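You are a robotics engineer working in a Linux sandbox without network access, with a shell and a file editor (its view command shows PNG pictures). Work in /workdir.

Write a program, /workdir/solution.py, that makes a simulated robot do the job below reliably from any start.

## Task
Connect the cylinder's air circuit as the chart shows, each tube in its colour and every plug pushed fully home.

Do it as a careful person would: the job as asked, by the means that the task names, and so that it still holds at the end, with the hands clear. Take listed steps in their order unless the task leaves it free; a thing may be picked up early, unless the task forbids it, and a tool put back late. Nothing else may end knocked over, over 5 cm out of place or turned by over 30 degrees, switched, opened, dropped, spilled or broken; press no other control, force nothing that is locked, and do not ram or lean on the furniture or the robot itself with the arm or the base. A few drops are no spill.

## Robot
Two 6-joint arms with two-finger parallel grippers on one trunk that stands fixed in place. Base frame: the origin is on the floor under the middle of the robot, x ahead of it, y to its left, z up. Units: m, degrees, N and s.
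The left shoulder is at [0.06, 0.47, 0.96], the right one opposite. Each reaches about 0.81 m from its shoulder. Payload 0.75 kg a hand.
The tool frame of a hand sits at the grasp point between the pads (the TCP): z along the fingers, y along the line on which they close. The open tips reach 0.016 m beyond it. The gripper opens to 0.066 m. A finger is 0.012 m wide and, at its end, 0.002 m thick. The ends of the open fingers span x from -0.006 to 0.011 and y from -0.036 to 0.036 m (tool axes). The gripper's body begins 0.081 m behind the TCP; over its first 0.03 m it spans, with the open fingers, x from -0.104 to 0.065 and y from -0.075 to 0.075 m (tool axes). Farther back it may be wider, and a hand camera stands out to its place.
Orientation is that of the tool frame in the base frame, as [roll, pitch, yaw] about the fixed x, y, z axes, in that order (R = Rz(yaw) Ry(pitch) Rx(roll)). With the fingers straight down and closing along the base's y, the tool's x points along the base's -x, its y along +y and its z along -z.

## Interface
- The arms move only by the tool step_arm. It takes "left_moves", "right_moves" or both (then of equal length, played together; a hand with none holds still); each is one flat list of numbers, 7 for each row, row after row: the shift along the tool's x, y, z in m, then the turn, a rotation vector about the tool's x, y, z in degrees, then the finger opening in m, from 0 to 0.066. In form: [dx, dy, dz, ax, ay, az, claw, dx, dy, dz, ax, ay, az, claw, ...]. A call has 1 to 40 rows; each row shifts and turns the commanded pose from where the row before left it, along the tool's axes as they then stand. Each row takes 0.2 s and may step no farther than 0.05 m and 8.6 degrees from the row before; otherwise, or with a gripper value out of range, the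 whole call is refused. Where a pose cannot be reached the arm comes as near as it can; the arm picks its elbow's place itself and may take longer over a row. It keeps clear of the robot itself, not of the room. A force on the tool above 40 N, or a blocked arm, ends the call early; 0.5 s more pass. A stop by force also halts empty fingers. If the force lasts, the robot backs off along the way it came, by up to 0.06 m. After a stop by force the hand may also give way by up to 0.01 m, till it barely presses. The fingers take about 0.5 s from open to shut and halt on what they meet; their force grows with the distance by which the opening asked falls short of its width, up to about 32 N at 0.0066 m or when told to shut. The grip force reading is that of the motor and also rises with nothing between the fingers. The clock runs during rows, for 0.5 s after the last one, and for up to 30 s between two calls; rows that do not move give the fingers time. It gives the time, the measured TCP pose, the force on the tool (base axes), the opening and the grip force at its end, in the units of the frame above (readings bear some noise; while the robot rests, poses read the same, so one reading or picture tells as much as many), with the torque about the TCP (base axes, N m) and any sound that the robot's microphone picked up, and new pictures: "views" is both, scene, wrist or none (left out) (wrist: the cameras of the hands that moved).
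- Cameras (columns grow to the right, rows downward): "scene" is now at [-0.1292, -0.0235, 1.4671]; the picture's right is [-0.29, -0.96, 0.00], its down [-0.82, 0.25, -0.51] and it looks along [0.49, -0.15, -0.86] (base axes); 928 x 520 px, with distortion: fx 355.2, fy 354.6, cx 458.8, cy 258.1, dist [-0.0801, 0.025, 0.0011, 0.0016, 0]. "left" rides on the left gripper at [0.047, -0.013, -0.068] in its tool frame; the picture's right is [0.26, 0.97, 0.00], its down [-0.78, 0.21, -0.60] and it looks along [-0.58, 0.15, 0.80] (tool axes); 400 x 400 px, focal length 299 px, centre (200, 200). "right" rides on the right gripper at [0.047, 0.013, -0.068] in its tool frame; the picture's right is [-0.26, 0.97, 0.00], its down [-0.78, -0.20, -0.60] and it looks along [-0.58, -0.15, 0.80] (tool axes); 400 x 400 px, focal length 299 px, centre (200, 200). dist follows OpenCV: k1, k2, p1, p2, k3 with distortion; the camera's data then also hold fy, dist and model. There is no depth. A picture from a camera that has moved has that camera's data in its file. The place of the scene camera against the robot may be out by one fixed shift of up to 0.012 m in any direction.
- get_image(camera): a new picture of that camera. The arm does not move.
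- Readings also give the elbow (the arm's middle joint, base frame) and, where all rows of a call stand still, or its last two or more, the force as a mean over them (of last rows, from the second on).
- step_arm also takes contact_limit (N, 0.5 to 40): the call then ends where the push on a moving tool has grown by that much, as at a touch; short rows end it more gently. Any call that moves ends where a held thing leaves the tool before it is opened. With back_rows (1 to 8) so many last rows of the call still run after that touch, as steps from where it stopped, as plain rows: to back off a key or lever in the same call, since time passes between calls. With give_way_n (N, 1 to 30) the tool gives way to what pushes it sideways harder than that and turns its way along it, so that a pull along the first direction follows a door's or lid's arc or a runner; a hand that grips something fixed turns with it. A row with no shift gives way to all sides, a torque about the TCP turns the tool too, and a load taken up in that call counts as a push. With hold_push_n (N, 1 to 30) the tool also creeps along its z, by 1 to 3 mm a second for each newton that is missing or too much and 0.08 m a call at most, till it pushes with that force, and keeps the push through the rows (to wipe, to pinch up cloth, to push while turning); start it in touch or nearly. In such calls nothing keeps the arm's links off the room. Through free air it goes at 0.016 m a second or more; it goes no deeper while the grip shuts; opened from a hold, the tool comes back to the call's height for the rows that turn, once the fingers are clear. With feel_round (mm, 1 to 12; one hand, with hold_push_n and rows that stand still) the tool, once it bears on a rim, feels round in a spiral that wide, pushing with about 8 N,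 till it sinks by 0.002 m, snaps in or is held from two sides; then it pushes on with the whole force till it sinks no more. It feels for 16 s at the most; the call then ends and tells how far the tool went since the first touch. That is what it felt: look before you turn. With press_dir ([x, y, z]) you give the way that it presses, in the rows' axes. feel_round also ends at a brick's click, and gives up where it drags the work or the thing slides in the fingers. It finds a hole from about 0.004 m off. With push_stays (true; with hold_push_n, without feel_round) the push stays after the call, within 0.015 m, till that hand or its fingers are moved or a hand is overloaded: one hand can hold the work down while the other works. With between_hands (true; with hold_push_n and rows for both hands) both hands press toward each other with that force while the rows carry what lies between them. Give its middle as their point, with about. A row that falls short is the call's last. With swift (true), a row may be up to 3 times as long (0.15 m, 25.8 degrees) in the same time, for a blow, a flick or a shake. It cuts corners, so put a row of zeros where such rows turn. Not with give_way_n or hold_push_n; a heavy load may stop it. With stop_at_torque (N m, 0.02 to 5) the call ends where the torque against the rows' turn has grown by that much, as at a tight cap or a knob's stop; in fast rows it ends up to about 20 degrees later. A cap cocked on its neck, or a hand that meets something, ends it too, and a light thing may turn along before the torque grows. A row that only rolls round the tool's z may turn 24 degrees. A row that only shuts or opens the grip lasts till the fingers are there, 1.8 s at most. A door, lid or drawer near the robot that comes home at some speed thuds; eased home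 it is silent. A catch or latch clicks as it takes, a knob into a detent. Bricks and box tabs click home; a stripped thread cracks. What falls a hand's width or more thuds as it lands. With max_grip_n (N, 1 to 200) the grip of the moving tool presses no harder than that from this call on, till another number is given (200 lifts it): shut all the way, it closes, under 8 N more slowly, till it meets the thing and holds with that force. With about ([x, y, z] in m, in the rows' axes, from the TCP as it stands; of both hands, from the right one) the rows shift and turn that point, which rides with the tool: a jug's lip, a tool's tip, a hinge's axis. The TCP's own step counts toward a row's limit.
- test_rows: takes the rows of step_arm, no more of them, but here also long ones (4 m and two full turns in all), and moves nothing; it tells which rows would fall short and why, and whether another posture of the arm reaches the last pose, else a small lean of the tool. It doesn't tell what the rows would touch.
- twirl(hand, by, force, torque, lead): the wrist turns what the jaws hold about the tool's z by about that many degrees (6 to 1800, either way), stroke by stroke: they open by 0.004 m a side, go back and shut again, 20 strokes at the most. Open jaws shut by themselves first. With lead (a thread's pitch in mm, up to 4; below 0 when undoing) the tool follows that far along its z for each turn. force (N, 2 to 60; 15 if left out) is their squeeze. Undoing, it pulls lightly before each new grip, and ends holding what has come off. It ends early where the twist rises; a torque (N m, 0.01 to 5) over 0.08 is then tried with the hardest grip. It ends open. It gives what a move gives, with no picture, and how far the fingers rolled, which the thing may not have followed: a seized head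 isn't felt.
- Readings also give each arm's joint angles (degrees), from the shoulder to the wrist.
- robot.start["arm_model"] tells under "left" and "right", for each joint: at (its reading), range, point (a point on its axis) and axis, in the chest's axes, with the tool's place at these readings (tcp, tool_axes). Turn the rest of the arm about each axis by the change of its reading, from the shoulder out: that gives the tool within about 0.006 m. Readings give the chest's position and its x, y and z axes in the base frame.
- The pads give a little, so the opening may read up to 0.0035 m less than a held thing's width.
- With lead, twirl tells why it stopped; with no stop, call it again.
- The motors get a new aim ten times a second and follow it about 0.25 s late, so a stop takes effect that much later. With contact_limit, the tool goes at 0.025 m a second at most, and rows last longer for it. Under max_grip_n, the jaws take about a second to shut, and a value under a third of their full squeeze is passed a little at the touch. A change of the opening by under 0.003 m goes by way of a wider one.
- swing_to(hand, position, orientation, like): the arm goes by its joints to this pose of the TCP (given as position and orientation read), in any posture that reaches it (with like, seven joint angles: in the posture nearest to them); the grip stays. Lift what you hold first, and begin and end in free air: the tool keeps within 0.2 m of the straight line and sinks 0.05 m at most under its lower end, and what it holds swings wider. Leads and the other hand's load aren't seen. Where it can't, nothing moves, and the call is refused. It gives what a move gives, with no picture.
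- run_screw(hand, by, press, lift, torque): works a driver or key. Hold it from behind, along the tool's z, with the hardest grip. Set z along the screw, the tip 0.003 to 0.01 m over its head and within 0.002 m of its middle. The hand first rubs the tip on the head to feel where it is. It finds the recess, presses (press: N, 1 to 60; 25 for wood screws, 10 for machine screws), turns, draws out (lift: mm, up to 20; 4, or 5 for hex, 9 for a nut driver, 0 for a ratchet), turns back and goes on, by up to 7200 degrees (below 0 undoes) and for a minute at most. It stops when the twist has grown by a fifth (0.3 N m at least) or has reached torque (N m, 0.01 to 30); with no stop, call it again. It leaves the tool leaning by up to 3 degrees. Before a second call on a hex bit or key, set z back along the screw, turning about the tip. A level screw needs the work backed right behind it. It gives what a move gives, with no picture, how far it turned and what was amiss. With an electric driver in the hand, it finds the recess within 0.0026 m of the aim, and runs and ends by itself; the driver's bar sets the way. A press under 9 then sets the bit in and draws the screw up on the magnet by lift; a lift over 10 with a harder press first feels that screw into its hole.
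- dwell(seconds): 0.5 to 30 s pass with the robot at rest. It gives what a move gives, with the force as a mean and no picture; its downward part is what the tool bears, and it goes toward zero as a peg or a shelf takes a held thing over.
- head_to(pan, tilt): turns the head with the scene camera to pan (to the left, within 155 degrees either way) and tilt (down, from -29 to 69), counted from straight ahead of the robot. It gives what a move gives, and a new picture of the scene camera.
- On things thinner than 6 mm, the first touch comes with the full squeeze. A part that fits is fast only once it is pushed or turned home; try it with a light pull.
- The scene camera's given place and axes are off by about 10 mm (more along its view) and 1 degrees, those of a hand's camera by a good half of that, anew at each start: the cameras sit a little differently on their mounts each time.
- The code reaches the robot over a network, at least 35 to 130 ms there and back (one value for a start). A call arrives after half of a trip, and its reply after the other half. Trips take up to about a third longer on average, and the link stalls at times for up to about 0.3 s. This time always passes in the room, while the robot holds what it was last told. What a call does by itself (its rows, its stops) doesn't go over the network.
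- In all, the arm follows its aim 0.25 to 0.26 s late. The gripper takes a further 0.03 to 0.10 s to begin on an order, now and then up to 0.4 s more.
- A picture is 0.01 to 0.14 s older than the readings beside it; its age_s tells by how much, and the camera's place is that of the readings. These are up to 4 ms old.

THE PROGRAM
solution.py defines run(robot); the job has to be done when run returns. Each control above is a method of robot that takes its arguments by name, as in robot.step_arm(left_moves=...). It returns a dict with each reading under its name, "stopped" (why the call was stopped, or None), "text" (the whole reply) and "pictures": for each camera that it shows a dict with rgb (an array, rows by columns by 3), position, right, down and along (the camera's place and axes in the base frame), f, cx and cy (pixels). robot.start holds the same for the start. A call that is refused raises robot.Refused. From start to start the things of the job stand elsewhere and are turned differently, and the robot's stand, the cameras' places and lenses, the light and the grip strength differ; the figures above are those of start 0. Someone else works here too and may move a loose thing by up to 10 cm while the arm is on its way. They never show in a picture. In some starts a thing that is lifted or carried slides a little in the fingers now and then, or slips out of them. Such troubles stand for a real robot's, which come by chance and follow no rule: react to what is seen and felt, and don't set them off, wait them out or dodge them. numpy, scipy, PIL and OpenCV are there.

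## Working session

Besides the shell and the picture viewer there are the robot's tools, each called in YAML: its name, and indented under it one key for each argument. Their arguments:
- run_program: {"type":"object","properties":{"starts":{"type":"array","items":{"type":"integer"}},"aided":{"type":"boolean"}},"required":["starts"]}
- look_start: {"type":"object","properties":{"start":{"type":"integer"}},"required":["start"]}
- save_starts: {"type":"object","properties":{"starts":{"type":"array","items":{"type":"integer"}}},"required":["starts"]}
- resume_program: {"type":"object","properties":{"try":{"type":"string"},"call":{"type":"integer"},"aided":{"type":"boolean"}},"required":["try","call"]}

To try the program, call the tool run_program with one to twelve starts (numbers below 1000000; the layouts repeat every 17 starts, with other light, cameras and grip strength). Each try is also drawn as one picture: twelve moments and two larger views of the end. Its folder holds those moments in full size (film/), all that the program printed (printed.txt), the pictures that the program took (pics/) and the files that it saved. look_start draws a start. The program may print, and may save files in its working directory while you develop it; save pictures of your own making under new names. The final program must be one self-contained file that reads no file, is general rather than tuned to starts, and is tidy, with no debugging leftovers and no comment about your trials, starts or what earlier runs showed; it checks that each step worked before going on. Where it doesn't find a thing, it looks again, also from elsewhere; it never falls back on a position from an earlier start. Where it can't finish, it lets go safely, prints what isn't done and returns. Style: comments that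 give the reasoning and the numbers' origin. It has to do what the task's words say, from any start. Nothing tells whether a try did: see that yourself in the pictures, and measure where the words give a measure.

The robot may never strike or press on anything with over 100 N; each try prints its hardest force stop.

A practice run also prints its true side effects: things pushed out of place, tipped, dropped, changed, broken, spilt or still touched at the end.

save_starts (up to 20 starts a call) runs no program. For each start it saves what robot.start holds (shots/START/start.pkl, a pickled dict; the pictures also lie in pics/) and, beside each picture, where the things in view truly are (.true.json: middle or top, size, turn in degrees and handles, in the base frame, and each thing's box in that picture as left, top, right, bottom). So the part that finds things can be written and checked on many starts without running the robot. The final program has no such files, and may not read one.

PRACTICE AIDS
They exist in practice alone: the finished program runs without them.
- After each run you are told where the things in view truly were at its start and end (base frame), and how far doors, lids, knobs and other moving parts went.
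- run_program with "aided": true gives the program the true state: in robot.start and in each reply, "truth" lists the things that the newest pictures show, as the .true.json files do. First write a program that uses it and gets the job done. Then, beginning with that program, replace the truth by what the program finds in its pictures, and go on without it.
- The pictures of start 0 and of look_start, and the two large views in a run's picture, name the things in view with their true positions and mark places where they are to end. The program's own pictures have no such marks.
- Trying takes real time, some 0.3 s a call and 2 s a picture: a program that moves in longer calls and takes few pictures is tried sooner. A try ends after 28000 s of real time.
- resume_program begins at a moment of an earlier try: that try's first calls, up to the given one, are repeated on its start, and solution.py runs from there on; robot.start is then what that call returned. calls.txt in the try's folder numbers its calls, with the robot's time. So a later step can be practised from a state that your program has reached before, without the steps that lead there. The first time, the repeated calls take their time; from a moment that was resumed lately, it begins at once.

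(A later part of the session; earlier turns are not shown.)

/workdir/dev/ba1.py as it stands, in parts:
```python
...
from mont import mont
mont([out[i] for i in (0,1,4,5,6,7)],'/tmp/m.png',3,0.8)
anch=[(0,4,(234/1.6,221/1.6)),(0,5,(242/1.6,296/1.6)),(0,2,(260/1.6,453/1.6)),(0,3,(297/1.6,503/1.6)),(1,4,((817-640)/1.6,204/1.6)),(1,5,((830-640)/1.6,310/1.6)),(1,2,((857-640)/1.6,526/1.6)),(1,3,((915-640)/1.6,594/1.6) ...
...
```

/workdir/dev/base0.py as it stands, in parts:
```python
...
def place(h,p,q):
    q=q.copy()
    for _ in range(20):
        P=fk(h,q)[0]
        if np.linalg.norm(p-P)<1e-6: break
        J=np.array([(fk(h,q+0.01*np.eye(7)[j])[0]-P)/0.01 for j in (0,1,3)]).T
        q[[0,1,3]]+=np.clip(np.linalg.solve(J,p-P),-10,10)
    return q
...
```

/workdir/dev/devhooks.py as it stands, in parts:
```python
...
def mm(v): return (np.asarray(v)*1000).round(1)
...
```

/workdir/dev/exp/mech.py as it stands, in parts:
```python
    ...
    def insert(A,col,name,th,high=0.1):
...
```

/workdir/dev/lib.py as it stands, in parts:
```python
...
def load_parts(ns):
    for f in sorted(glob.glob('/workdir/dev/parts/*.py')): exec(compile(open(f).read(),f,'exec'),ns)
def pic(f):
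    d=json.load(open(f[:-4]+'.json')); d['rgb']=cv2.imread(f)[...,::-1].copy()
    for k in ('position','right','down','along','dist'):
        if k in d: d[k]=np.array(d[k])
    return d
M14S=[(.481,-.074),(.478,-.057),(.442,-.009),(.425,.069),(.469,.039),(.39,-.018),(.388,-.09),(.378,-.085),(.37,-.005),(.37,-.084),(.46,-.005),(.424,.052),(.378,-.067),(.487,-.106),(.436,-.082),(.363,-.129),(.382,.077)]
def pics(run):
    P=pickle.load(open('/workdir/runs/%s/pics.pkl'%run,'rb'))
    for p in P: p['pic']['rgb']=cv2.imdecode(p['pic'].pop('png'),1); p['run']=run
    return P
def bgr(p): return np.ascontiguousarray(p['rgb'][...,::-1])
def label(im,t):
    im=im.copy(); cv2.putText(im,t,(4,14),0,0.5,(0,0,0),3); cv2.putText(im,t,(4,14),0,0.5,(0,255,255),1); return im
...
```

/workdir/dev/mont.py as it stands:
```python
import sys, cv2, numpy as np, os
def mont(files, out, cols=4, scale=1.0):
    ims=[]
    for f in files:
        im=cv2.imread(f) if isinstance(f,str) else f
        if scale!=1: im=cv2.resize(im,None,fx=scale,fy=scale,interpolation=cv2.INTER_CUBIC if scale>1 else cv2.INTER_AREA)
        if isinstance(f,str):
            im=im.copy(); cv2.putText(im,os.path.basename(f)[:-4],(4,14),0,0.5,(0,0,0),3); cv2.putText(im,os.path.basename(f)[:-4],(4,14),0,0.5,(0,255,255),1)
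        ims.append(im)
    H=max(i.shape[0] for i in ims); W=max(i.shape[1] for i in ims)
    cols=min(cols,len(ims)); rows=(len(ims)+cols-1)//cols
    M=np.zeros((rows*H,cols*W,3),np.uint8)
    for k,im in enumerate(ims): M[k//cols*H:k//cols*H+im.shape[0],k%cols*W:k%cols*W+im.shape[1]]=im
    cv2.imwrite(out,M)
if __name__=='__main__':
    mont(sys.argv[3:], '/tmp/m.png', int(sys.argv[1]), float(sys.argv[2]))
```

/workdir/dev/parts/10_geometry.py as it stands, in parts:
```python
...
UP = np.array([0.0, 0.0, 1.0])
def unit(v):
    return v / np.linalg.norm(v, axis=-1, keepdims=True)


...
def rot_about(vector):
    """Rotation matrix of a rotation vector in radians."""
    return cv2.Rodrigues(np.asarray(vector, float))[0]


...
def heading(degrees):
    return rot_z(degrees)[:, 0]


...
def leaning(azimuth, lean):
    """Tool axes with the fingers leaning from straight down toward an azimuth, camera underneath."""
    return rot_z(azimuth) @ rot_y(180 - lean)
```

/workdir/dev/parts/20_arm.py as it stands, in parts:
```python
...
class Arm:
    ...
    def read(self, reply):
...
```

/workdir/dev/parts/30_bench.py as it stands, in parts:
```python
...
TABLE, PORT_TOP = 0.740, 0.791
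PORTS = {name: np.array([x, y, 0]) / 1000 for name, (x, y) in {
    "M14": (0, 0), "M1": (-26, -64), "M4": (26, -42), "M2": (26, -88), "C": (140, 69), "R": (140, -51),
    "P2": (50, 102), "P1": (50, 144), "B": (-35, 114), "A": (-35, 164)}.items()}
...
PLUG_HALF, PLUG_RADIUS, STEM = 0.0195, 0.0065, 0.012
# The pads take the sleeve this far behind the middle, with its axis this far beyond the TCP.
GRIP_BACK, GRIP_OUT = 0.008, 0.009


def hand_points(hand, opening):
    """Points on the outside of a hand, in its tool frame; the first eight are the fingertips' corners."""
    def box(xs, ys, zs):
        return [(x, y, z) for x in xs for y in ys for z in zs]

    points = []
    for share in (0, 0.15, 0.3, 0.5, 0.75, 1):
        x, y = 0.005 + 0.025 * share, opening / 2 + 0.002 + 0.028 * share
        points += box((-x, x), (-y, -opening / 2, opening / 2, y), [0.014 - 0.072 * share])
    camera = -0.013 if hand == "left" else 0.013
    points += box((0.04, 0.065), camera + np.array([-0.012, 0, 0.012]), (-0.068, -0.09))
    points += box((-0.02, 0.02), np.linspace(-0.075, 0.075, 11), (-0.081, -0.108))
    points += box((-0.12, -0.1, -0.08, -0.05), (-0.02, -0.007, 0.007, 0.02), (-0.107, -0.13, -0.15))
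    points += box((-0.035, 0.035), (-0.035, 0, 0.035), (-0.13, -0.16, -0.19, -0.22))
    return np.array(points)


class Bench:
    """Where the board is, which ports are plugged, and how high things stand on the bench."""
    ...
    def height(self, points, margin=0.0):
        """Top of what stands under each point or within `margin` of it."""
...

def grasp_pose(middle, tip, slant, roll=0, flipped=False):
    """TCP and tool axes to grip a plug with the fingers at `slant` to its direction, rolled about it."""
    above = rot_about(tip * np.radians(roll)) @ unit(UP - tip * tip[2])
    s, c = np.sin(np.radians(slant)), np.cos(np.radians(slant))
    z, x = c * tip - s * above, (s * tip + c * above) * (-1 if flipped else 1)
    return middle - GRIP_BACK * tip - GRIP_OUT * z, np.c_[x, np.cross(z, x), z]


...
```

```bash
cd /workdir/dev; python3 - <<'EOF'
import re
s=open('parts/30_bench.py').read()
s=s.replace('''# The pads take the sleeve this far behind the middle, with its axis this far beyond the TCP.
GRIP_BACK, GRIP_OUT = 0.008, 0.009
''','''# The two corners of a finger's end in the tool frame, the one on the camera's side first.
FINGERTIP = np.array([[0.009, 0, 0.016], [-0.003, 0, 0.016]])
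''')
s=s.replace('''        x, y = 0.005 + 0.025 * share, opening / 2 + 0.002 + 0.028 * share
        points += box((-x, x), (-y, -opening / 2, opening / 2, y), [0.014 - 0.072 * share])''','''        x, y = FINGERTIP[:, 0] + np.array([0.022, -0.026]) * share, opening / 2 + 0.002 + 0.028 * share
        points += box(x, (-y, -opening / 2, opening / 2, y), [FINGERTIP[0, 2] - 0.074 * share])''')
i=s.index('def grasp_pose')
s=s[:i]+'''def seat(slant, flipped=False):
    """Middle and direction, in the tool frame, of a plug that is well gripped with the fingers at `slant` to it.

    The fingertips reach past the axis by nearly the plug's radius, and stay behind the nut:
    gripped by the nut, which is wider than the sleeve, a plug pivots at a light touch.
    """
    s, c = np.sin(np.radians(slant)), np.cos(np.radians(slant))
    tip, below = np.array([[s, 0, c], [-c, 0, s]]) * [-1 if flipped else 1, 1, 1]
    return tip * ((FINGERTIP @ tip).max() + 0.0025) + below * ((FINGERTIP @ below).max() - 0.0057), tip


def grasp_pose(middle, tip, slant, roll=0, flipped=False):
    """TCP and tool axes to grip a plug with the fingers at `slant` to its direction, rolled about it."""
    above = rot_about(tip * np.radians(roll)) @ unit(UP - tip * tip[2])
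    s, c = np.sin(np.radians(slant)), np.cos(np.radians(slant))
    z, x = c * tip - s * above, (s * tip + c * above) * (-1 if flipped else 1)
    axes = np.c_[x, np.cross(z, x), z]
    return middle - axes @ seat(slant, flipped)[0], axes


def plugging_pose(port, azimuth, slant):
    """TCP and tool axes with a plug home in a port."""
    axes = leaning(azimuth, slant)
    return port + UP * (PLUG_HALF - STEM) - axes @ seat(slant)[0], axes


'''
open('parts/30_bench.py','w').write(s)
EOF
cat > parts/40_vision.py <<'EOF'
class View:
    """A picture with its camera, whose place and axes can be corrected by a shift and a turn in its own frame."""

    def __init__(self, picture, shift=(0, 0, 0), turn=np.eye(3)):
        axes = np.column_stack([picture[key] for key in ("right", "down", "along")])
        self.place, self.axes = picture["position"] + axes @ shift, axes @ turn
        self.focal = np.array([picture["f"], picture.get("fy", picture["f"])])
        self.centre = np.array([picture["cx"], picture["cy"]]) - 0.5
        self.distortion = np.array(picture.get("dist", np.zeros(5)), float)
        rgb = picture["rgb"].astype(np.float32)
        # Bench, board and wall are grey, so the nearly grey pixels give the camera's colour cast.
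        high = rgb.max(2)
        grey = (high - rgb.min(2) < 0.25 * high) & (high > 70) & (high < 245)
        if grey.sum() > 500:
            rgb /= np.median(rgb[grey] / rgb[grey].mean(1, keepdims=True), 0)
        r, g, b = np.moveaxis(rgb, 2, 0)
        self.light = rgb.max(2)
        # Each tint is about zero on grey and on the other colours, and is scaled so that on its own
        # colour it equals the brightness.
        self.tint = {"red": (r - 1.3 * g + 0.3 * b) / 0.8, "yellow": (np.minimum(r, g) - b) / 0.7,
                     "blue": (b - np.maximum(r, g)) / 0.5, "teal": (g - r - np.abs(g - b)) / 0.55,
                     "green": (g - np.maximum(r, b)) / 0.45}

    def share(self, colour, blur=0.6):
        """How much of each pixel has this colour, from 0 to 1, whether in light or in shade."""
        return cv2.GaussianBlur(np.clip(self.tint[colour] / (self.light + 8), 0, 1), (0, 0), blur)

    def project(self, points):
        local = (points - self.place) @ self.axes
        x, y = np.moveaxis(local[..., :2] / np.maximum(local[..., 2:], 1e-3), -1, 0)
        if self.distortion.any():
            k1, k2, p1, p2, k3 = self.distortion
            rr = x * x + y * y
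            radial = 1 + rr * (k1 + rr * (k2 + rr * k3))
            x, y = x * radial + 2 * p1 * x * y + p2 * (rr + 2 * x * x), y * radial + p1 * (rr + 2 * y * y) + 2 * p2 * x * y
        return np.stack([x, y], -1) * self.focal + self.centre

    def sample(self, image, points):
        """Values of an image where these points show in it; zero outside it."""
        pixels = np.clip(self.project(points), -9, 9999).astype(np.float32)
        return cv2.remap(image, pixels.reshape(-1, pixels.shape[-2], 2), None, cv2.INTER_LINEAR).reshape(pixels.shape[:-1])

    def rays(self, pixels):
        flat = cv2.undistortPoints(((pixels - self.centre) / self.focal).reshape(-1, 1, 2), np.eye(3), self.distortion)[:, 0]
        return unit(np.c_[flat, np.ones(len(flat))] @ self.axes.T)

    def pixel_size(self, point):
        return (point - self.place) @ self.axes[:, 2] / self.focal[0]


def climb(score, spread, stages, firmness, count=600):
    """Parameters near zero that give the best score, found by the cross-entropy method.

    `score` takes rows of parameters and a stage, from coarse to fine. `spread` is how far each
    parameter is expected from zero; straying by that much costs `firmness` of the score.
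    """
    random = np.random.default_rng(0)
    mean, scatter = np.zeros(len(spread)), np.eye(len(spread))
    for stage in stages:
        trials = random.multivariate_normal(mean, scatter, count, method="cholesky")
        value = score(trials * spread, stage) - firmness * (trials**2).sum(1)
        best = trials[np.argsort(-value)[:count // 12]] - mean
        mean, scatter = mean + best.mean(0), 0.75 * best.T @ best / len(best) + 0.25 * scatter
    return mean * spread


def camera_shift(view, place, axes, gap):
    """How far a hand camera sits from its given place, by where it sees the open fingers' corners against the wall."""
    dark = (cv2.GaussianBlur(view.light, (0, 0), 0.7) < np.percentile(view.light[:250], [10, 75]).mean()).astype(np.uint8)
    patches = cv2.connectedComponents(cv2.morphologyEx(dark, cv2.MORPH_OPEN, np.ones((3, 3))))[1]
    corners, seen = place + (FINGERTIP[0] + np.outer([-1, 1], [0, gap / 2, 0])) @ axes.T, []
    for side, corner in zip((-1, 1), corners):
        # Each finger runs in from one side of the picture; its corner is the point farthest up and inward.
        edge = patches[:, 0 if side < 0 else -1]
        if not edge.any():
            return None
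        pixels = np.argwhere(patches == np.bincount(edge[edge > 0]).argmax())[:, ::-1]
        outward = unit(view.project(corner + axes @ [0.001, -0.0005 * side, 0]) - view.project(corner))
        far = pixels @ outward
        seen.append(pixels[far > far.max() - 1].mean(0) + 2 * outward)
    fit = least_squares(lambda shift: (view.project(corners - view.axes @ shift) - seen).ravel(), np.zeros(3), x_scale=0.001)
    return fit.x if np.abs(fit.fun).max() < 4 and np.linalg.norm(fit.x) < 0.025 else None


BOARD_MARKS = {
    "blue": np.array(list(PORTS.values())) - UP * 0.003,
    "green": np.array([[0.05, 0.186, -0.001]]),
    "teal": np.array([[x, y, -0.013] for x, y in ((0.03, -0.015), (0.03, -0.065), (-0.005, -0.022), (-0.02, -0.092), (-0.042, -0.085))]),
}


def board_match(view, maps, place):
    """Mean share of the right colour at the board's marks, where `place` carries them from the board's frame."""
    return np.concatenate([view.sample(maps[colour], place(marks)) for colour, marks in BOARD_MARKS.items()], -1).mean(-1)


def find_board(view):
    """Roughly where port M14 is in a picture of the whole bench."""
    grid = np.stack(np.meshgrid(np.arange(0.25, 0.65, 0.004), np.arange(-0.35, 0.3, 0.004), [PORT_TOP]), -1).reshape(-1, 1, 3)
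    maps = {colour: view.share(colour, 0.005 / view.pixel_size(grid.mean((0, 1)))) for colour in BOARD_MARKS}
    return grid[board_match(view, maps, lambda marks: grid + marks).argmax(), 0]


def fit_board(view, origin, pivot, shift, turn):
    """Place of port M14, turn about `pivot` that brings the board onto its picture, and how well it matches.

    `shift` (m) and `turn` (degrees) are the errors to be expected.
    """
    blurs = [0.012] * 3 + [0.008] * 4 + [0.005] * 6 + [0.0035] * 10
    maps = {blur: {colour: view.share(colour, blur / view.pixel_size(origin)) for colour in BOARD_MARKS} for blur in set(blurs)}

    def score(trials, blur):
        turns = Rotation.from_rotvec(trials[:, 3:]).as_matrix().transpose(0, 2, 1)
        return board_match(view, maps[blur], lambda marks: pivot + (origin + trials[:, None, :3] + marks - pivot) @ turns)

    best = climb(score, np.repeat([shift, np.radians(turn)], 3), blurs, 0.001, 2400)
    return origin + best[:3], rot_about(best[3:]), score(best[None], blurs[-1])[0]


def contrast(view, image, outline, outward, width):
    """How much more of a tint lies just inside an outline than just outside, at each of its points."""
    return view.sample(image, outline - outward * width) - view.sample(image, outline + outward * width)


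def fit_port(view, port, spread):
    """Middle of a port's top, from its blue collar and the light ring round its bore, and how well they match."""
    around = np.array([heading(a) for a in range(0, 360, 15)])
    side = unit(np.cross(UP, port - view.place))
    flanks = np.array([sign * side * 0.0075 - UP * depth for sign in (-1, 1) for depth in (0.002, 0.004, 0.006)])
    outline = np.r_[around * 0.0075, around * 0.0039, flanks]
    outward = np.r_[around, -around, np.repeat([-side, side], 3, 0)]
    coarse, fine = view.share("blue", 1.2), cv2.GaussianBlur(view.tint["blue"], (0, 0), 0.6)
    # Collars are 15 mm wide and at least 42 mm apart: first the best place on a grid, then its edges.
    ray = unit(port - view.place)
    steps = np.arange(-2 * spread, 2 * spread, 0.0008)
    grid = np.stack(np.meshgrid(steps, steps, steps[::8]), -1).reshape(-1, 3)
    grid = grid[np.linalg.norm(grid, axis=1) < 2 * spread]
    places = port + grid @ np.array([side, np.cross(side, ray), ray])
    rough = np.concatenate([contrast(view, coarse, part[:, None] + outline[::2], outward[::2], 0.0016).mean(1)
                            for part in np.array_split(places, len(places) // 20000 + 1)])
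    port = places[(rough - 0.02 * (grid**2).sum(1) / spread**2).argmax()]
    level = max(np.percentile(view.sample(fine, port + around * 0.0057), 75), 30)
    port = port + climb(lambda trials, width: contrast(view, fine, port + trials[:, None] + outline, outward, width).mean(1) / level,
                        np.full(3, 0.003), [0.0012] * 5 + [0.0007] * 12, 0.0005)
    return port, contrast(view, view.share("blue"), port + outline, outward, 0.0012)[:48].mean()


# A plug's look from afar, as (distance ahead of its middle in mm, distance aside, weight): colour on the
# sleeve and on the tube behind it, none beside them or on the metal ahead.
PLUG_PATTERN = np.array([(s, t, 1 / 12) for s in (-2.5, -7, -11.5, -16) for t in (-4, 0, 4)]
                        + [(s, 0, 0.5 / 3) for s in (-23, -27, -31)]
                        + [(s, t, -0.8 / 6) for s in (-3, -9, -15) for t in (-10, 10)]
                        + [(s, t, -0.6 / 5) for s, t in ((4, -4), (4, 4), (7, 0), (11, 0), (16, 0))]
                        + [(s, t, -0.4 / 4) for s in (-24, -29) for t in (-6.5, 6.5)])


def find_plugs(view, colour, bench, hidden=()):
    """Lying plugs of a colour as (match, middle, direction), the best first. Colour near `hidden` points is left out."""
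    share = view.share(colour, 0.4)
    for point in hidden:
        cv2.circle(share, np.round(view.project(point) * 8).astype(int), int(8 * 0.009 / view.pixel_size(point)), 0, -1, shift=3)
    size = np.clip(0.004 * view.focal[0] / ((view.place[2] - TABLE) / max(-view.axes[2, 2], 0.6)), 1.2, 12)
    blurred = cv2.GaussianBlur(share, (0, 0), size)
    peaks = np.argwhere((blurred > 0.3) & (blurred == cv2.dilate(blurred, np.ones((5, 5)))))[:, ::-1]
    tips = np.array([heading(a) for a in range(0, 360, 10)])
    nudges = np.array([(x, y, 0) for x in range(-4, 5, 2) for y in range(-4, 5, 2)]) / 1000
    found = []
    for ray in view.rays(peaks.astype(float)) if len(peaks) else ():
        if ray[2] > -0.25:
            continue
        # Walk down the ray to where a sleeve would rest on what stands there.
        levels = np.arange(PORT_TOP - 0.013, TABLE - 0.001, -0.002)
        line = view.place + np.outer((levels + PLUG_RADIUS - view.place[2]) / ray[2], ray)
        sleeve = line[np.argmax(bench.height(line) >= levels - 0.001)]
        aside = unit(np.cross(tips, ray))
        pattern = (tips[:, None] * (PLUG_PATTERN[:, :1] + 9.5) + aside[:, None] * PLUG_PATTERN[:, 1:2]) / 1000
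        match = view.sample(share, sleeve + nudges[:, None, None] + pattern) @ PLUG_PATTERN[:, 2]
        i, j = np.unravel_index(match.argmax(), match.shape)
        found.append((match[i, j], sleeve + nudges[i] + tips[j] * 0.0095, tips[j]))
    distinct = []
    for plug in sorted(found, key=lambda plug: -plug[0]):
        if all(np.linalg.norm(plug[1] - other[1]) > 0.014 for other in distinct):
            distinct.append(plug)
    return distinct


def sleeve_outline(eye, middles, tips):
    """Points on the outline of plugs' sleeves as seen from `eye`, and the outward direction at each.

    A sleeve is 12 mm wide at the nut and 13 mm at its shoulder, 15.3 mm back, from where it narrows to 9 mm.
    """
    sight = middles - eye
    aside = unit(np.cross(tips, sight))
    near = np.cross(tips, aside)
    # Of the rear rim, the half that sticks out: the far one when seen from behind.
    rear = near * -np.sign(((sight - tips * PLUG_HALF) * tips).sum(1, keepdims=True))
    points, outward = [], []
    for sign in (-1, 1):
        for back in (1.5, 4, 6.5, 9, 11, 13, 14.3):
            points.append(-back * tips + sign * (6 + back / 30.6) * aside)
            outward.append(sign * aside)
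        for back in (16.7, 18.1):
            points.append(-back * tips + sign * (6.5 - (back - 15.3) / 2.1) * aside)
            outward.append(0.9 * sign * aside - 0.43 * tips)
        for t in (2.9, 3.4, 3.9):
            points.append(-19.5 * tips + sign * t * aside + np.sqrt(4.5**2 - t * t) * rear)
            outward.append(-tips)
        for t in (0.6, 1.8, 3, 4.2, 5):
            points.append(sign * t * aside + np.sqrt(36 - t * t) * near)
            outward.append(tips)
    return middles[:, None] + np.stack(points, 1) / 1000, np.stack(outward, 1)


def fit_plug(view, colour, middle, tip, frame, shifts, turns):
    """Middle and direction of a plug from its sleeve's outline, and how well that matches.

    It is expected off by `shifts` (m) along the columns of `frame` and by `turns` (degrees) about them.
    """
    tint = cv2.GaussianBlur(view.tint[colour], (0, 0), 0.6)
    inside = view.sample(tint, middle - np.outer(np.linspace(0.003, 0.016, 8), tip))
    level = max(np.percentile(inside, 70), 25)
    tint = np.clip(tint / level, 0, 1)

    def poses(trials):
        return middle + trials[:, :3] @ frame.T, unit(tip + np.cross(trials[:, 3:] @ frame.T, tip))

    def score(trials, width):
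        return contrast(view, tint, *sleeve_outline(view.place, *poses(trials)), max(width, 1.3 * view.pixel_size(middle))).mean(1)

    best = climb(score, np.r_[shifts, np.radians(turns)], [0.002] * 4 + [0.001] * 6 + [0.0004] * 14, 0.002)
    middles, tips = poses(best[None])
    return middles[0], tips[0], contrast(view, view.share(colour), *sleeve_outline(view.place, middles, tips), 0.001).mean()


EOF
cat > /tmp/t1.py <<'EOF'
import sys,time; sys.path.insert(0,'/workdir/dev')
from lib import *; load_parts(globals())
ims=[]
for s in (0,1,2,3,6,7,10,13,15,16):
    P=pics('015_start%d'%s)
    p=P[0]; t0=time.time(); v=View(p['pic']); o=find_board(v); o2,Rr,q=fit_board(v,o,v.place,0.008,0.8)
    axes0=v.axes.copy()
    v.axes=Rr.T@v.axes; v.place=v.place+UP*(PORT_TOP-o2[2]); o2[2]=PORT_TOP
    print(s,o.round(3),o2.round(3),np.degrees(cv2.Rodrigues(Rr)[0].ravel()).round(1),'q %.2f'%q,M14S[s],'%.1fs'%(time.time()-t0))
    B=Bench(o2)
    for p in (P[0],[p for p in P if p['tag']=='scene2'][0]):
        w=View(p['pic']); w.axes,w.place=v.axes,v.place
        im=cv2.resize(bgr(p['pic']),None,fx=2,fy=2,interpolation=cv2.INTER_CUBIC)
        T=[t for t in p['truth'] if t['name'].endswith('plug')]
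        for col in ('red','yellow','blue'):
            F=find_plugs(w,col,B,[B.port(n)-UP*0.003 for n in PORTS] if col=='blue' else ())
            F=[f for f in F if abs(f[1][1]-o2[1]-0.04)<0.5 and -0.25<f[1][0]-o2[0]<0.3]
            tt=[np.array(t['centre']) for t in T if t['name'].startswith(col)]
            print('   ',p['tag'],col,len(tt),' '.join('%.2f(%d)'%(f[0],1000*min([np.linalg.norm(f[1]-c) for c in tt]+[0.999])) for f in F[:7]))
            for f in F:
                if f[0]>0.4:
                    a,b=(w.project(np.array([f[1],f[1]+f[2]*0.03]))*2+0.5).astype(int); cv2.line(im,tuple(a),tuple(b),(255,0,255),1); cv2.putText(im,'%d'%(f[0]*100),tuple(b),0,0.4,(0,0,0),1)
        if p['tag']=='scene2':
            c=(w.project(o2+[0,0.04,0])*2).astype(int); ims.append(label(im[max(c[1]-220,0):c[1]+200,c[0]-400:c[0]+400],str(s)))
mont(ims[:8],'/tmp/m.png',2,1)
EOF
python3 /tmp/t1.py
```

```text
0 [ 0.502 -0.062  0.791] [ 0.486 -0.061  0.791] [-0.2 -0.2 -0. ] q 0.71 (0.481, -0.074) 0.4s
    scene red 4 0.74(21) 0.66(18) 0.66(20) 0.63(23)
    scene yellow 2 0.66(13) 0.64(16)
    scene blue 4 0.93(117) 0.78(18) 0.72(18) 0.62(11) 0.62(13) 0.48(202) 0.44(207)
    scene2 red 4 0.79(16) 0.73(20) 0.65(21) 0.63(22) 0.62(122) 0.58(69) 0.52(50)
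    scene2 yellow 2 0.69(15) 0.57(14) 0.36(99) 0.29(173)
    scene2 blue 4 0.92(117) 0.78(18) 0.72(18) 0.63(13) 0.63(11) 0.49(202) 0.45(156)
1 [ 0.486 -0.054  0.791] [ 0.476 -0.054  0.791] [-0.4 -0.1  0.5] q 0.70 (0.478, -0.057) 0.4s
    scene red 4 0.76(21) 0.73(22) 0.68(23) 0.65(22)
    scene yellow 2 0.63(17) 0.59(18)
    scene blue 4 0.97(90) 0.80(24) 0.74(23) 0.63(19) 0.60(19) 0.49(201) 0.43(144)
    scene2 red 4 0.76(21) 0.73(22) 0.68(23) 0.66(23)
    scene2 yellow 2 0.65(12) 0.49(16) 0.36(75)
    scene2 blue 4 0.97(63) 0.75(20) 0.65(18) 0.63(19) 0.59(19) 0.47(77) 0.45(32)
2 [ 0.454 -0.01   0.791] [ 0.444 -0.014  0.791] [-0.3 -0.3  0.7] q 0.73 (0.442, -0.009) 0.4s
    scene red 4 0.99(24) 0.92(28) 0.91(28) 0.85(24) 0.56(170) 0.53(205) 0.50(68)
    scene yellow 2 0.80(15) 0.79(16) 0.51(170) 0.51(154) 0.45(28)
    scene blue 4 1.03(141) 0.94(21) 0.90(19) 0.82(18) 0.79(18) 0.62(195) 0.59(199)
    scene2 red 4 0.93(22) 0.93(17) 0.92(28) 0.91(28) 0.60(44) 0.59(156) 0.58(61)
    scene2 yellow 2 0.79(18) 0.79(16) 0.54(143) 0.53(141) 0.52(117) 0.51(44) 0.49(92)
    scene2 blue 4 1.07(141) 0.95(131) 0.93(22) 0.88(19) 0.82(18) 0.80(18) 0.62(195)
3 [0.43  0.07  0.791] [0.423 0.071 0.791] [-0.8 -0.2  0.8] q 0.75 (0.425, 0.069) 0.4s
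    scene red 4 0.99(4) 0.94(5) 0.88(2) 0.86(2) 0.54(60) 0.53(173) 0.50(120)
    scene yellow 2 0.86(11) 0.82(11) 0.48(182) 0.45(62) 0.45(148) 0.44(49) 0.44(89)
    scene blue 4 1.02(171) 0.92(3) 0.91(4) 0.91(174) 0.83(13) 0.81(12) 0.58(171)
    scene2 red 4 0.97(4) 0.95(5) 0.93(2) 0.87(4) 0.59(84) 0.54(61) 0.53(52)
    scene2 yellow 2 0.87(11) 0.83(11) 0.50(170) 0.44(148) 0.44(62) 0.42(73) 0.42(56)
    scene2 blue 4 1.02(171) 0.92(10) 0.92(4) 0.91(174) 0.91(3) 0.87(8) 0.62(85)
6 [ 0.402 -0.09   0.791] [ 0.386 -0.086  0.791] [-0.  -0.4 -0.4] q 0.71 (0.388, -0.09) 0.4s
    scene red 4 0.99(15) 0.98(15) 0.90(15) 0.89(15) 0.63(178) 0.61(169) 0.61(131)
    scene yellow 2 0.87(15) 0.84(15) 0.58(204) 0.50(159) 0.47(58) 0.45(64) 0.45(102)
    scene blue 4 1.09(146) 0.99(11) 0.94(12) 0.93(18) 0.86(18) 0.61(179) 0.59(124)
    scene2 red 4 0.96(18) 0.92(18) 0.91(16) 0.89(15) 0.62(68) 0.60(170) 0.59(75)
    scene2 yellow 2 0.88(16) 0.83(14) 0.53(185) 0.52(56) 0.52(64) 0.51(170) 0.51(109)
    scene2 blue 4 1.08(99) 0.98(16) 0.97(15) 0.93(18) 0.87(18) 0.60(216) 0.56(165)
7 [ 0.394 -0.086  0.791] [ 0.393 -0.083  0.791] [-0.1 -0.1 -0.4] q 0.71 (0.378, -0.085) 0.4s
    scene red 4 0.82(19) 0.75(17) 0.71(18) 0.68(18) 0.47(159) 0.47(173) 0.44(174)
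    scene yellow 2 0.69(14) 0.68(14) 0.41(184) 0.40(50)
    scene blue 4 0.89(131) 0.83(18) 0.75(16) 0.65(13) 0.63(13) 0.59(174) 0.54(90)
    scene2 red 4 0.87(16) 0.76(18) 0.71(18) 0.68(18) 0.49(176) 0.44(152) 0.39(60)
    scene2 yellow 2 0.70(14) 0.67(14) 0.41(50) 0.39(196)
    scene2 blue 4 0.90(116) 0.88(16) 0.73(21) 0.68(21) 0.63(92) 0.58(13) 0.56(68)
10 [ 0.466 -0.002  0.791] [0.474 0.005 0.791] [-0.9  0.1  0.3] q 0.71 (0.46, -0.005) 0.4s
    scene red 4 0.77(22) 0.75(20) 0.71(23) 0.66(24) 0.40(63)
    scene yellow 2 0.70(23) 0.66(21) 0.41(187) 0.37(66)
    scene blue 4 0.91(145) 0.80(15) 0.77(154) 0.74(16) 0.70(26) 0.68(26) 0.46(214)
    scene2 red 4 0.84(16) 0.82(19) 0.74(23) 0.67(62) 0.66(22) 0.49(142) 0.48(182)
    scene2 yellow 2 0.70(23) 0.66(21) 0.41(203) 0.38(64)
    scene2 blue 4 0.91(145) 0.82(16) 0.80(15) 0.79(154) 0.74(16) 0.71(25) 0.56(35)
13 [ 0.49  -0.106  0.791] [ 0.486 -0.106  0.791] [-0.5 -0.1  0.6] q 0.70 (0.487, -0.106) 0.4s
    scene red 4 0.84(20) 0.83(21) 0.78(22) 0.76(20) 0.51(205) 0.48(206) 0.41(83)
    scene yellow 2 0.72(19) 0.68(18) 0.46(168) 0.45(159)
    scene blue 4 0.99(134) 0.89(21) 0.79(22) 0.71(18) 0.70(16) 0.49(210) 0.46(199)
    scene2 red 4 0.85(20) 0.85(26) 0.83(21) 0.74(20) 0.60(103) 0.52(108) 0.50(204)
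    scene2 yellow 2 0.72(17) 0.67(16) 0.45(191) 0.42(145) 0.39(158) 0.37(115) 0.36(135)
    scene2 blue 4 0.95(134) 0.88(21) 0.79(22) 0.71(17) 0.69(19) 0.49(210) 0.49(180)
15 [ 0.362 -0.13   0.791] [ 0.359 -0.125  0.791] [-0.1  0.1 -0.5] q 0.70 (0.363, -0.129) 0.4s
    scene red 4 0.82(16) 0.75(17) 0.75(19) 0.72(19) 0.43(186) 0.43(167) 0.42(61)
    scene yellow 2 0.71(25) 0.69(24) 0.44(171) 0.43(184) 0.39(77) 0.38(45) 0.37(137)
    scene blue 4 0.91(112) 0.85(19) 0.85(17) 0.79(123) 0.72(23) 0.65(24) 0.56(321)
    scene2 red 4 0.81(16) 0.75(18) 0.74(17) 0.72(19) 0.45(183) 0.42(183) 0.42(65)
    scene2 yellow 2 0.71(23) 0.69(22) 0.58(160) 0.53(61)
    scene2 blue 4 0.91(102) 0.84(19) 0.83(18) 0.71(23) 0.66(24) 0.54(299) 0.54(127)
16 [0.39  0.074 0.791] [0.385 0.074 0.791] [ 0.1 -0.2 -0.1] q 0.73 (0.382, 0.077) 0.4s
    scene red 4 0.87(4) 0.84(5) 0.83(7) 0.79(6) 0.51(184) 0.50(185) 0.50(173)
    scene yellow 2 0.80(6) 0.74(5) 0.45(186) 0.43(130) 0.43(156) 0.41(52) 0.40(66)
    scene blue 4 0.99(113) 0.88(5) 0.88(115) 0.82(5) 0.77(4) 0.75(5) 0.56(188)
    scene2 red 4 0.84(5) 0.81(4) 0.75(5) 0.72(4) 0.54(59) 0.52(173) 0.52(184)
    scene2 yellow 2 0.80(6) 0.78(9) 0.47(177) 0.41(48) 0.41(156) 0.40(179) 0.40(52)
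    scene2 blue 4 0.97(111) 0.88(115) 0.88(5) 0.85(16) 0.82(5) 0.79(7) 0.56(188)
```

```bash
cd /workdir; ls; ls dev dev/parts dev/exp; cat dev/build.sh; wc -l dev/parts/*.py dev/*.py dev/exp/*.py
```

```text
__pycache__
dev
pics
runs
shots
solution.py
start0
dev:
ba0.py
ba1.py
base0.py
build.sh
devhooks.py
exp
lib.py
mont.py
parts
plot.py

dev/exp:
data.py
mech.py

dev/parts:
10_geometry.py
20_arm.py
30_bench.py
35_plan.py
40_vision.py
#!/bin/bash
# build.sh [experiment.py]
cd /workdir/dev
if [ -n "$1" ]; then cat parts/*.py devhooks.py "$1" > ../solution.py; else cat parts/*.py > ../solution.py; fi
python3 -m py_compile ../solution.py
   44 dev/parts/10_geometry.py
  179 dev/parts/20_arm.py
   96 dev/parts/30_bench.py
   15 dev/parts/35_plan.py
  234 dev/parts/40_vision.py
   32 dev/ba0.py
   65 dev/ba1.py
  136 dev/base0.py
   34 dev/devhooks.py
   21 dev/lib.py
   16 dev/mont.py
   17 dev/plot.py
   44 dev/exp/data.py
   92 dev/exp/mech.py
 1025 total
```

```bash
cd /workdir/dev; cat parts/00* parts/10_geometry.py parts/20_arm.py
```

```text
import cv2
import numpy as np
from scipy.optimize import least_squares
from scipy.spatial.transform import Rotation

UP = np.array([0.0, 0.0, 1.0])


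def unit(v):
    return v / np.linalg.norm(v, axis=-1, keepdims=True)


def rot_y(degrees):
    c, s = np.cos(np.radians(degrees)), np.sin(np.radians(degrees))
    return np.array([[c, 0, s], [0, 1, 0], [-s, 0, c]])


def rot_z(degrees):
    c, s = np.cos(np.radians(degrees)), np.sin(np.radians(degrees))
    return np.array([[c, -s, 0], [s, c, 0], [0, 0, 1]])


def rot_about(vector):
    """Rotation matrix of a rotation vector in radians."""
    return cv2.Rodrigues(np.asarray(vector, float))[0]


def bearing(v):
    return np.degrees(np.arctan2(v[1], v[0]))


def heading(degrees):
    return rot_z(degrees)[:, 0]


def angle_between(a, b):
    return np.degrees(np.arccos(np.clip(unit(a) @ unit(b), -1, 1)))


def leaning(azimuth, lean):
    """Tool axes with the fingers leaning from straight down toward an azimuth, camera underneath."""
    return rot_z(azimuth) @ rot_y(180 - lean)


# Link lengths and joint ranges from robot.start["arm_model"]; its third joint is fixed and left out.
UPPER_ARM, ELBOW_CRANK, FOREARM, HAND = 0.3059, 11.31, 0.300, 0.1997
SHOULDER = {"left": np.array([0.06, 0.47, 0.96]), "right": np.array([0.06, -0.47, 0.96])}
MIRROR = {"left": np.array([-1, 1, 1, -1, 1, -1]), "right": np.ones(6)}
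JOINT_LOW = np.array([-170, -98, 24, -168, -100, -170])
JOINT_HIGH = np.array([170, 67, 168, 168, 121, 170])
# How far the joints yield to a load, N m per radian: measured as torque against the lag of the readings.
STIFFNESS = np.array([290, 230, 200, 40, 140, 40.0])


def forward(hand, joints):
    """TCP, tool axes, elbow and wrist at these joint angles."""
    q = joints * MIRROR[hand]
    axes = rot_z(q[0])
    elbow = SHOULDER[hand] + (axes @ rot_y(q[1] + ELBOW_CRANK))[:, 2] * UPPER_ARM
    axes = axes @ rot_y(q[1] + q[2])
    wrist = elbow + axes[:, 2] * FOREARM
    axes = axes @ rot_z(q[3]) @ rot_y(q[4]) @ rot_z(q[5])
    return wrist + axes[:, 2] * HAND, axes, elbow, wrist


def inverse(hand, place, axes, near=None):
    """Joint angles for a pose, of the two wrist postures the one nearer to `near`; None if out of reach."""
    reach = place - axes[:, 2] * HAND - SHOULDER[hand]
    d = np.linalg.norm(reach)
    if not 0.05 < d < UPPER_ARM + FOREARM:
        return None
    bend = np.degrees(np.arccos((d * d - UPPER_ARM**2 - FOREARM**2) / (2 * UPPER_ARM * FOREARM)))
    rise = np.degrees(np.arccos(reach[2] / d) - np.arccos((d * d + UPPER_ARM**2 - FOREARM**2) / (2 * d * UPPER_ARM)))
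    m = (rot_z(bearing(reach)) @ rot_y(rise + bend)).T @ axes
    roll, pitch = bearing(m[:, 2]), np.degrees(np.arccos(np.clip(m[2, 2], -1, 1)))
    spin = bearing(((rot_z(roll) @ rot_y(pitch)).T @ m)[:, 0])
    found = []
    for wrist in ((roll, pitch, spin), (roll + 180, -pitch, spin + 180)):
        q = np.array([bearing(reach), rise - ELBOW_CRANK, bend + ELBOW_CRANK, *wrist]) * MIRROR[hand]
        q[3:] = (q[3:] + 180) % 360 - 180
        if np.all((JOINT_LOW <= q) & (q <= JOINT_HIGH)):
            found.append(q)
    near = np.zeros(6) if near is None else near
    return min(found, key=lambda q: np.abs(q - near)[3:].sum() + abs(q[3]), default=None)


def jacobian(hand, joints):
    """Shift of the TCP (rows 0-2) and turn of the tool (rows 3-5) for each radian of each joint."""
    place, axes = forward(hand, joints)[:2]
    columns = []
    for step in np.eye(6) * 0.01:
        p, a = forward(hand, joints + step)[:2]
        columns.append(np.r_[p - place, cv2.Rodrigues(a @ axes.T)[0].ravel()] / np.radians(0.01))
    return np.array(columns).T


def with_wrist_fixed(hand, joints, place):
    """These joint angles with the first three changed so that the TCP is at `place`."""
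    q = joints.copy()
    for _ in range(12):
        miss = place - forward(hand, q)[0]
        if np.linalg.norm(miss) < 1e-5:
            break
        q[:3] += np.clip(np.degrees(np.linalg.lstsq(jacobian(hand, q)[:3, :3], miss, rcond=0.02)[0]), -8, 8)
        q = np.clip(q, JOINT_LOW, JOINT_HIGH)
    return q


class Arm:
    """One arm, moved by its joints so that their friction and give can be allowed for.

    A joint only starts to turn once its aim leads it by the friction's dead band. So each aim
    is the wanted angle, plus that lead toward the side the joint is to turn to, plus a bias
    (sag and the like) that is learned from where each free move came to rest.
    """

    def __init__(self, robot, hand):
        self.robot, self.hand = robot, hand
        self.bias, self.side = np.zeros(6), np.zeros(6)
        self.wanted = np.delete(robot.start[hand + "_joint angles"], 2).astype(float)
        self.read(robot.start)
        self.opening = self.gap
        self.command, self.aim = (self.place, self.axes), self.joints

    def read(self, reply):
        h = self.hand
        self.reply = reply
        self.place = np.array(reply[h + "_position"])
        self.axes = Rotation.from_euler("xyz", reply[h + "_orientation"], degrees=True).as_matrix()
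        self.gap = reply[h + "_finger_gap"]
        self.force = np.array(reply[h + "_force"])
        q = np.delete(reply[h + "_joint angles"], 2).astype(float)
        # With the wrist nearly straight its two roll joints trade angles freely; that is no error.
        if np.abs(q - self.wanted)[[3, 5]].max() < 15:
            q[[3, 5]] = self.wanted[[3, 5]]
        # The joint readings are rounded to 0.1 degrees, 1 mm at the hand; the TCP's reading is finer.
        self.joints = with_wrist_fixed(h, q, self.place)

    def dead_band(self, joints):
        """Lead at which each joint starts to turn, in degrees; the shoulder's grows with its load."""
        lever = np.linalg.norm((forward(self.hand, joints)[3] - SHOULDER[self.hand])[:2])
        return np.array([0.1, 2.1 * lever, 0.25, 0.0, 0.15, 0.0])

    def send(self, aims, **options):
        """Plays joint aims as rows of step_arm; False if the robot stopped early.

        The robot rounds rows to 0.1 mm and 0.01 degrees. They are rounded here first, so that
        the commanded pose, from which each row starts, stays known.
        """
        rows = []
        place, axes = self.command
        for aim in aims:
            goal, goal_axes = forward(self.hand, aim)[:2]
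            turn = np.degrees(np.linalg.norm(cv2.Rodrigues(axes.T @ goal_axes)[0]))
            for left in range(int(1 + max(np.linalg.norm(goal - place) / 0.049, turn / 8.5)), 0, -1):
                shift = np.round((goal - place) @ axes / left, 4)
                turn = np.round(np.degrees(cv2.Rodrigues(axes.T @ goal_axes)[0].ravel()) / left, 2)
                rows.append([*shift, *turn, self.opening])
                place, axes = place + axes @ shift, axes @ rot_about(np.radians(turn))
        self.command, self.aim = (place, axes), aims[-1]
        for first in range(0, len(rows), 40):
            moves = {self.hand + "_moves": [float(x) for row in rows[first:first + 40] for x in row]}
            self.read(self.robot.step_arm(**moves, **options))
            if self.reply["stopped"]:
                self.command, self.aim = (self.place, self.axes), self.joints
                return False
        return True

    def follow(self, path, push=None, **options):
        """Moves through joint angles. With `push` (N, base axes) the hand ends pressing so on what it meets."""
        aims, anchor = [], self.joints.copy()
        for q in path:
            turning = np.abs(q - anchor) > [0.03, 0.12, 0.06, 0.1, 0.1, 0.1]
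            self.side[turning] = np.sign(q - anchor)[turning]
            anchor[turning] = q[turning]
            aims.append(q + self.bias + self.side * self.dead_band(q))
        if push is not None:
            aims[-1] = aims[-1] + np.degrees(jacobian(self.hand, path[-1])[:3].T @ push / STIFFNESS)
        self.wanted = path[-1]
        done = self.send(aims, **options)
        if done and push is None:
            self.bias = np.clip(self.bias + (self.wanted - self.joints) * [1, 1, 1, 0, 0.5, 0], -3, 3)
        return done

    def path_to(self, place, goal, start=None, step=0.025):
        """Joint path on which the TCP goes straight to `place` while the wrist joints turn evenly to those of `goal`."""
        q = self.joints if start is None else start
        begin, wrist = forward(self.hand, q)[0], q[3:].copy()
        n = int(1 + max(np.linalg.norm(place - begin) / step, np.linalg.norm(goal[3:] - wrist) / 6))
        path = []
        for i in range(1, n + 1):
            q = with_wrist_fixed(self.hand, np.r_[q[:3], wrist + (goal[3:] - wrist) * i / n], begin + (place - begin) * i / n)
            path.append(q)
        return path

    def travel(self, place, axes, step=0.025, **options):
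        goal = inverse(self.hand, place, axes, self.joints)
        return self.follow(self.path_to(place, goal, step=step), **options)

    def nearby(self, place, turn=(0, 0, 0)):
        """Joint angles for a place close by, with the tool turned a little from how it was last wanted.

        The solution is damped, as the wrist is often nearly straight, where it cannot yaw.
        """
        q = self.wanted.copy()
        axes = rot_about(turn) @ forward(self.hand, q)[1]
        for _ in range(3):
            j = jacobian(self.hand, q) * np.array([1, 1, 1, 0.1, 0.1, 0.1])[:, None]
            p, a = forward(self.hand, q)[:2]
            miss = np.r_[place - p, 0.1 * cv2.Rodrigues(axes @ a.T)[0].ravel()]
            q += np.degrees(np.linalg.solve(j.T @ j + 0.02**2 * np.eye(6), j.T @ miss))
        return with_wrist_fixed(self.hand, np.clip(q, JOINT_LOW, JOINT_HIGH), place)

    def settle(self, place, across=0.0007, height=0.0015, tries=5):
        """Small moves until the TCP reads within these distances of `place`."""
        for _ in range(tries):
            miss = place - self.place
            if np.hypot(*miss[:2]) < across and abs(miss[2]) < height:
                break
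            # Reversing the shoulder for a small error of height would spoil more than it mends.
            self.follow([self.nearby(place - UP * miss[2] * (abs(miss[2]) < height))])

cat: 'parts/00*': No such file or directory
```

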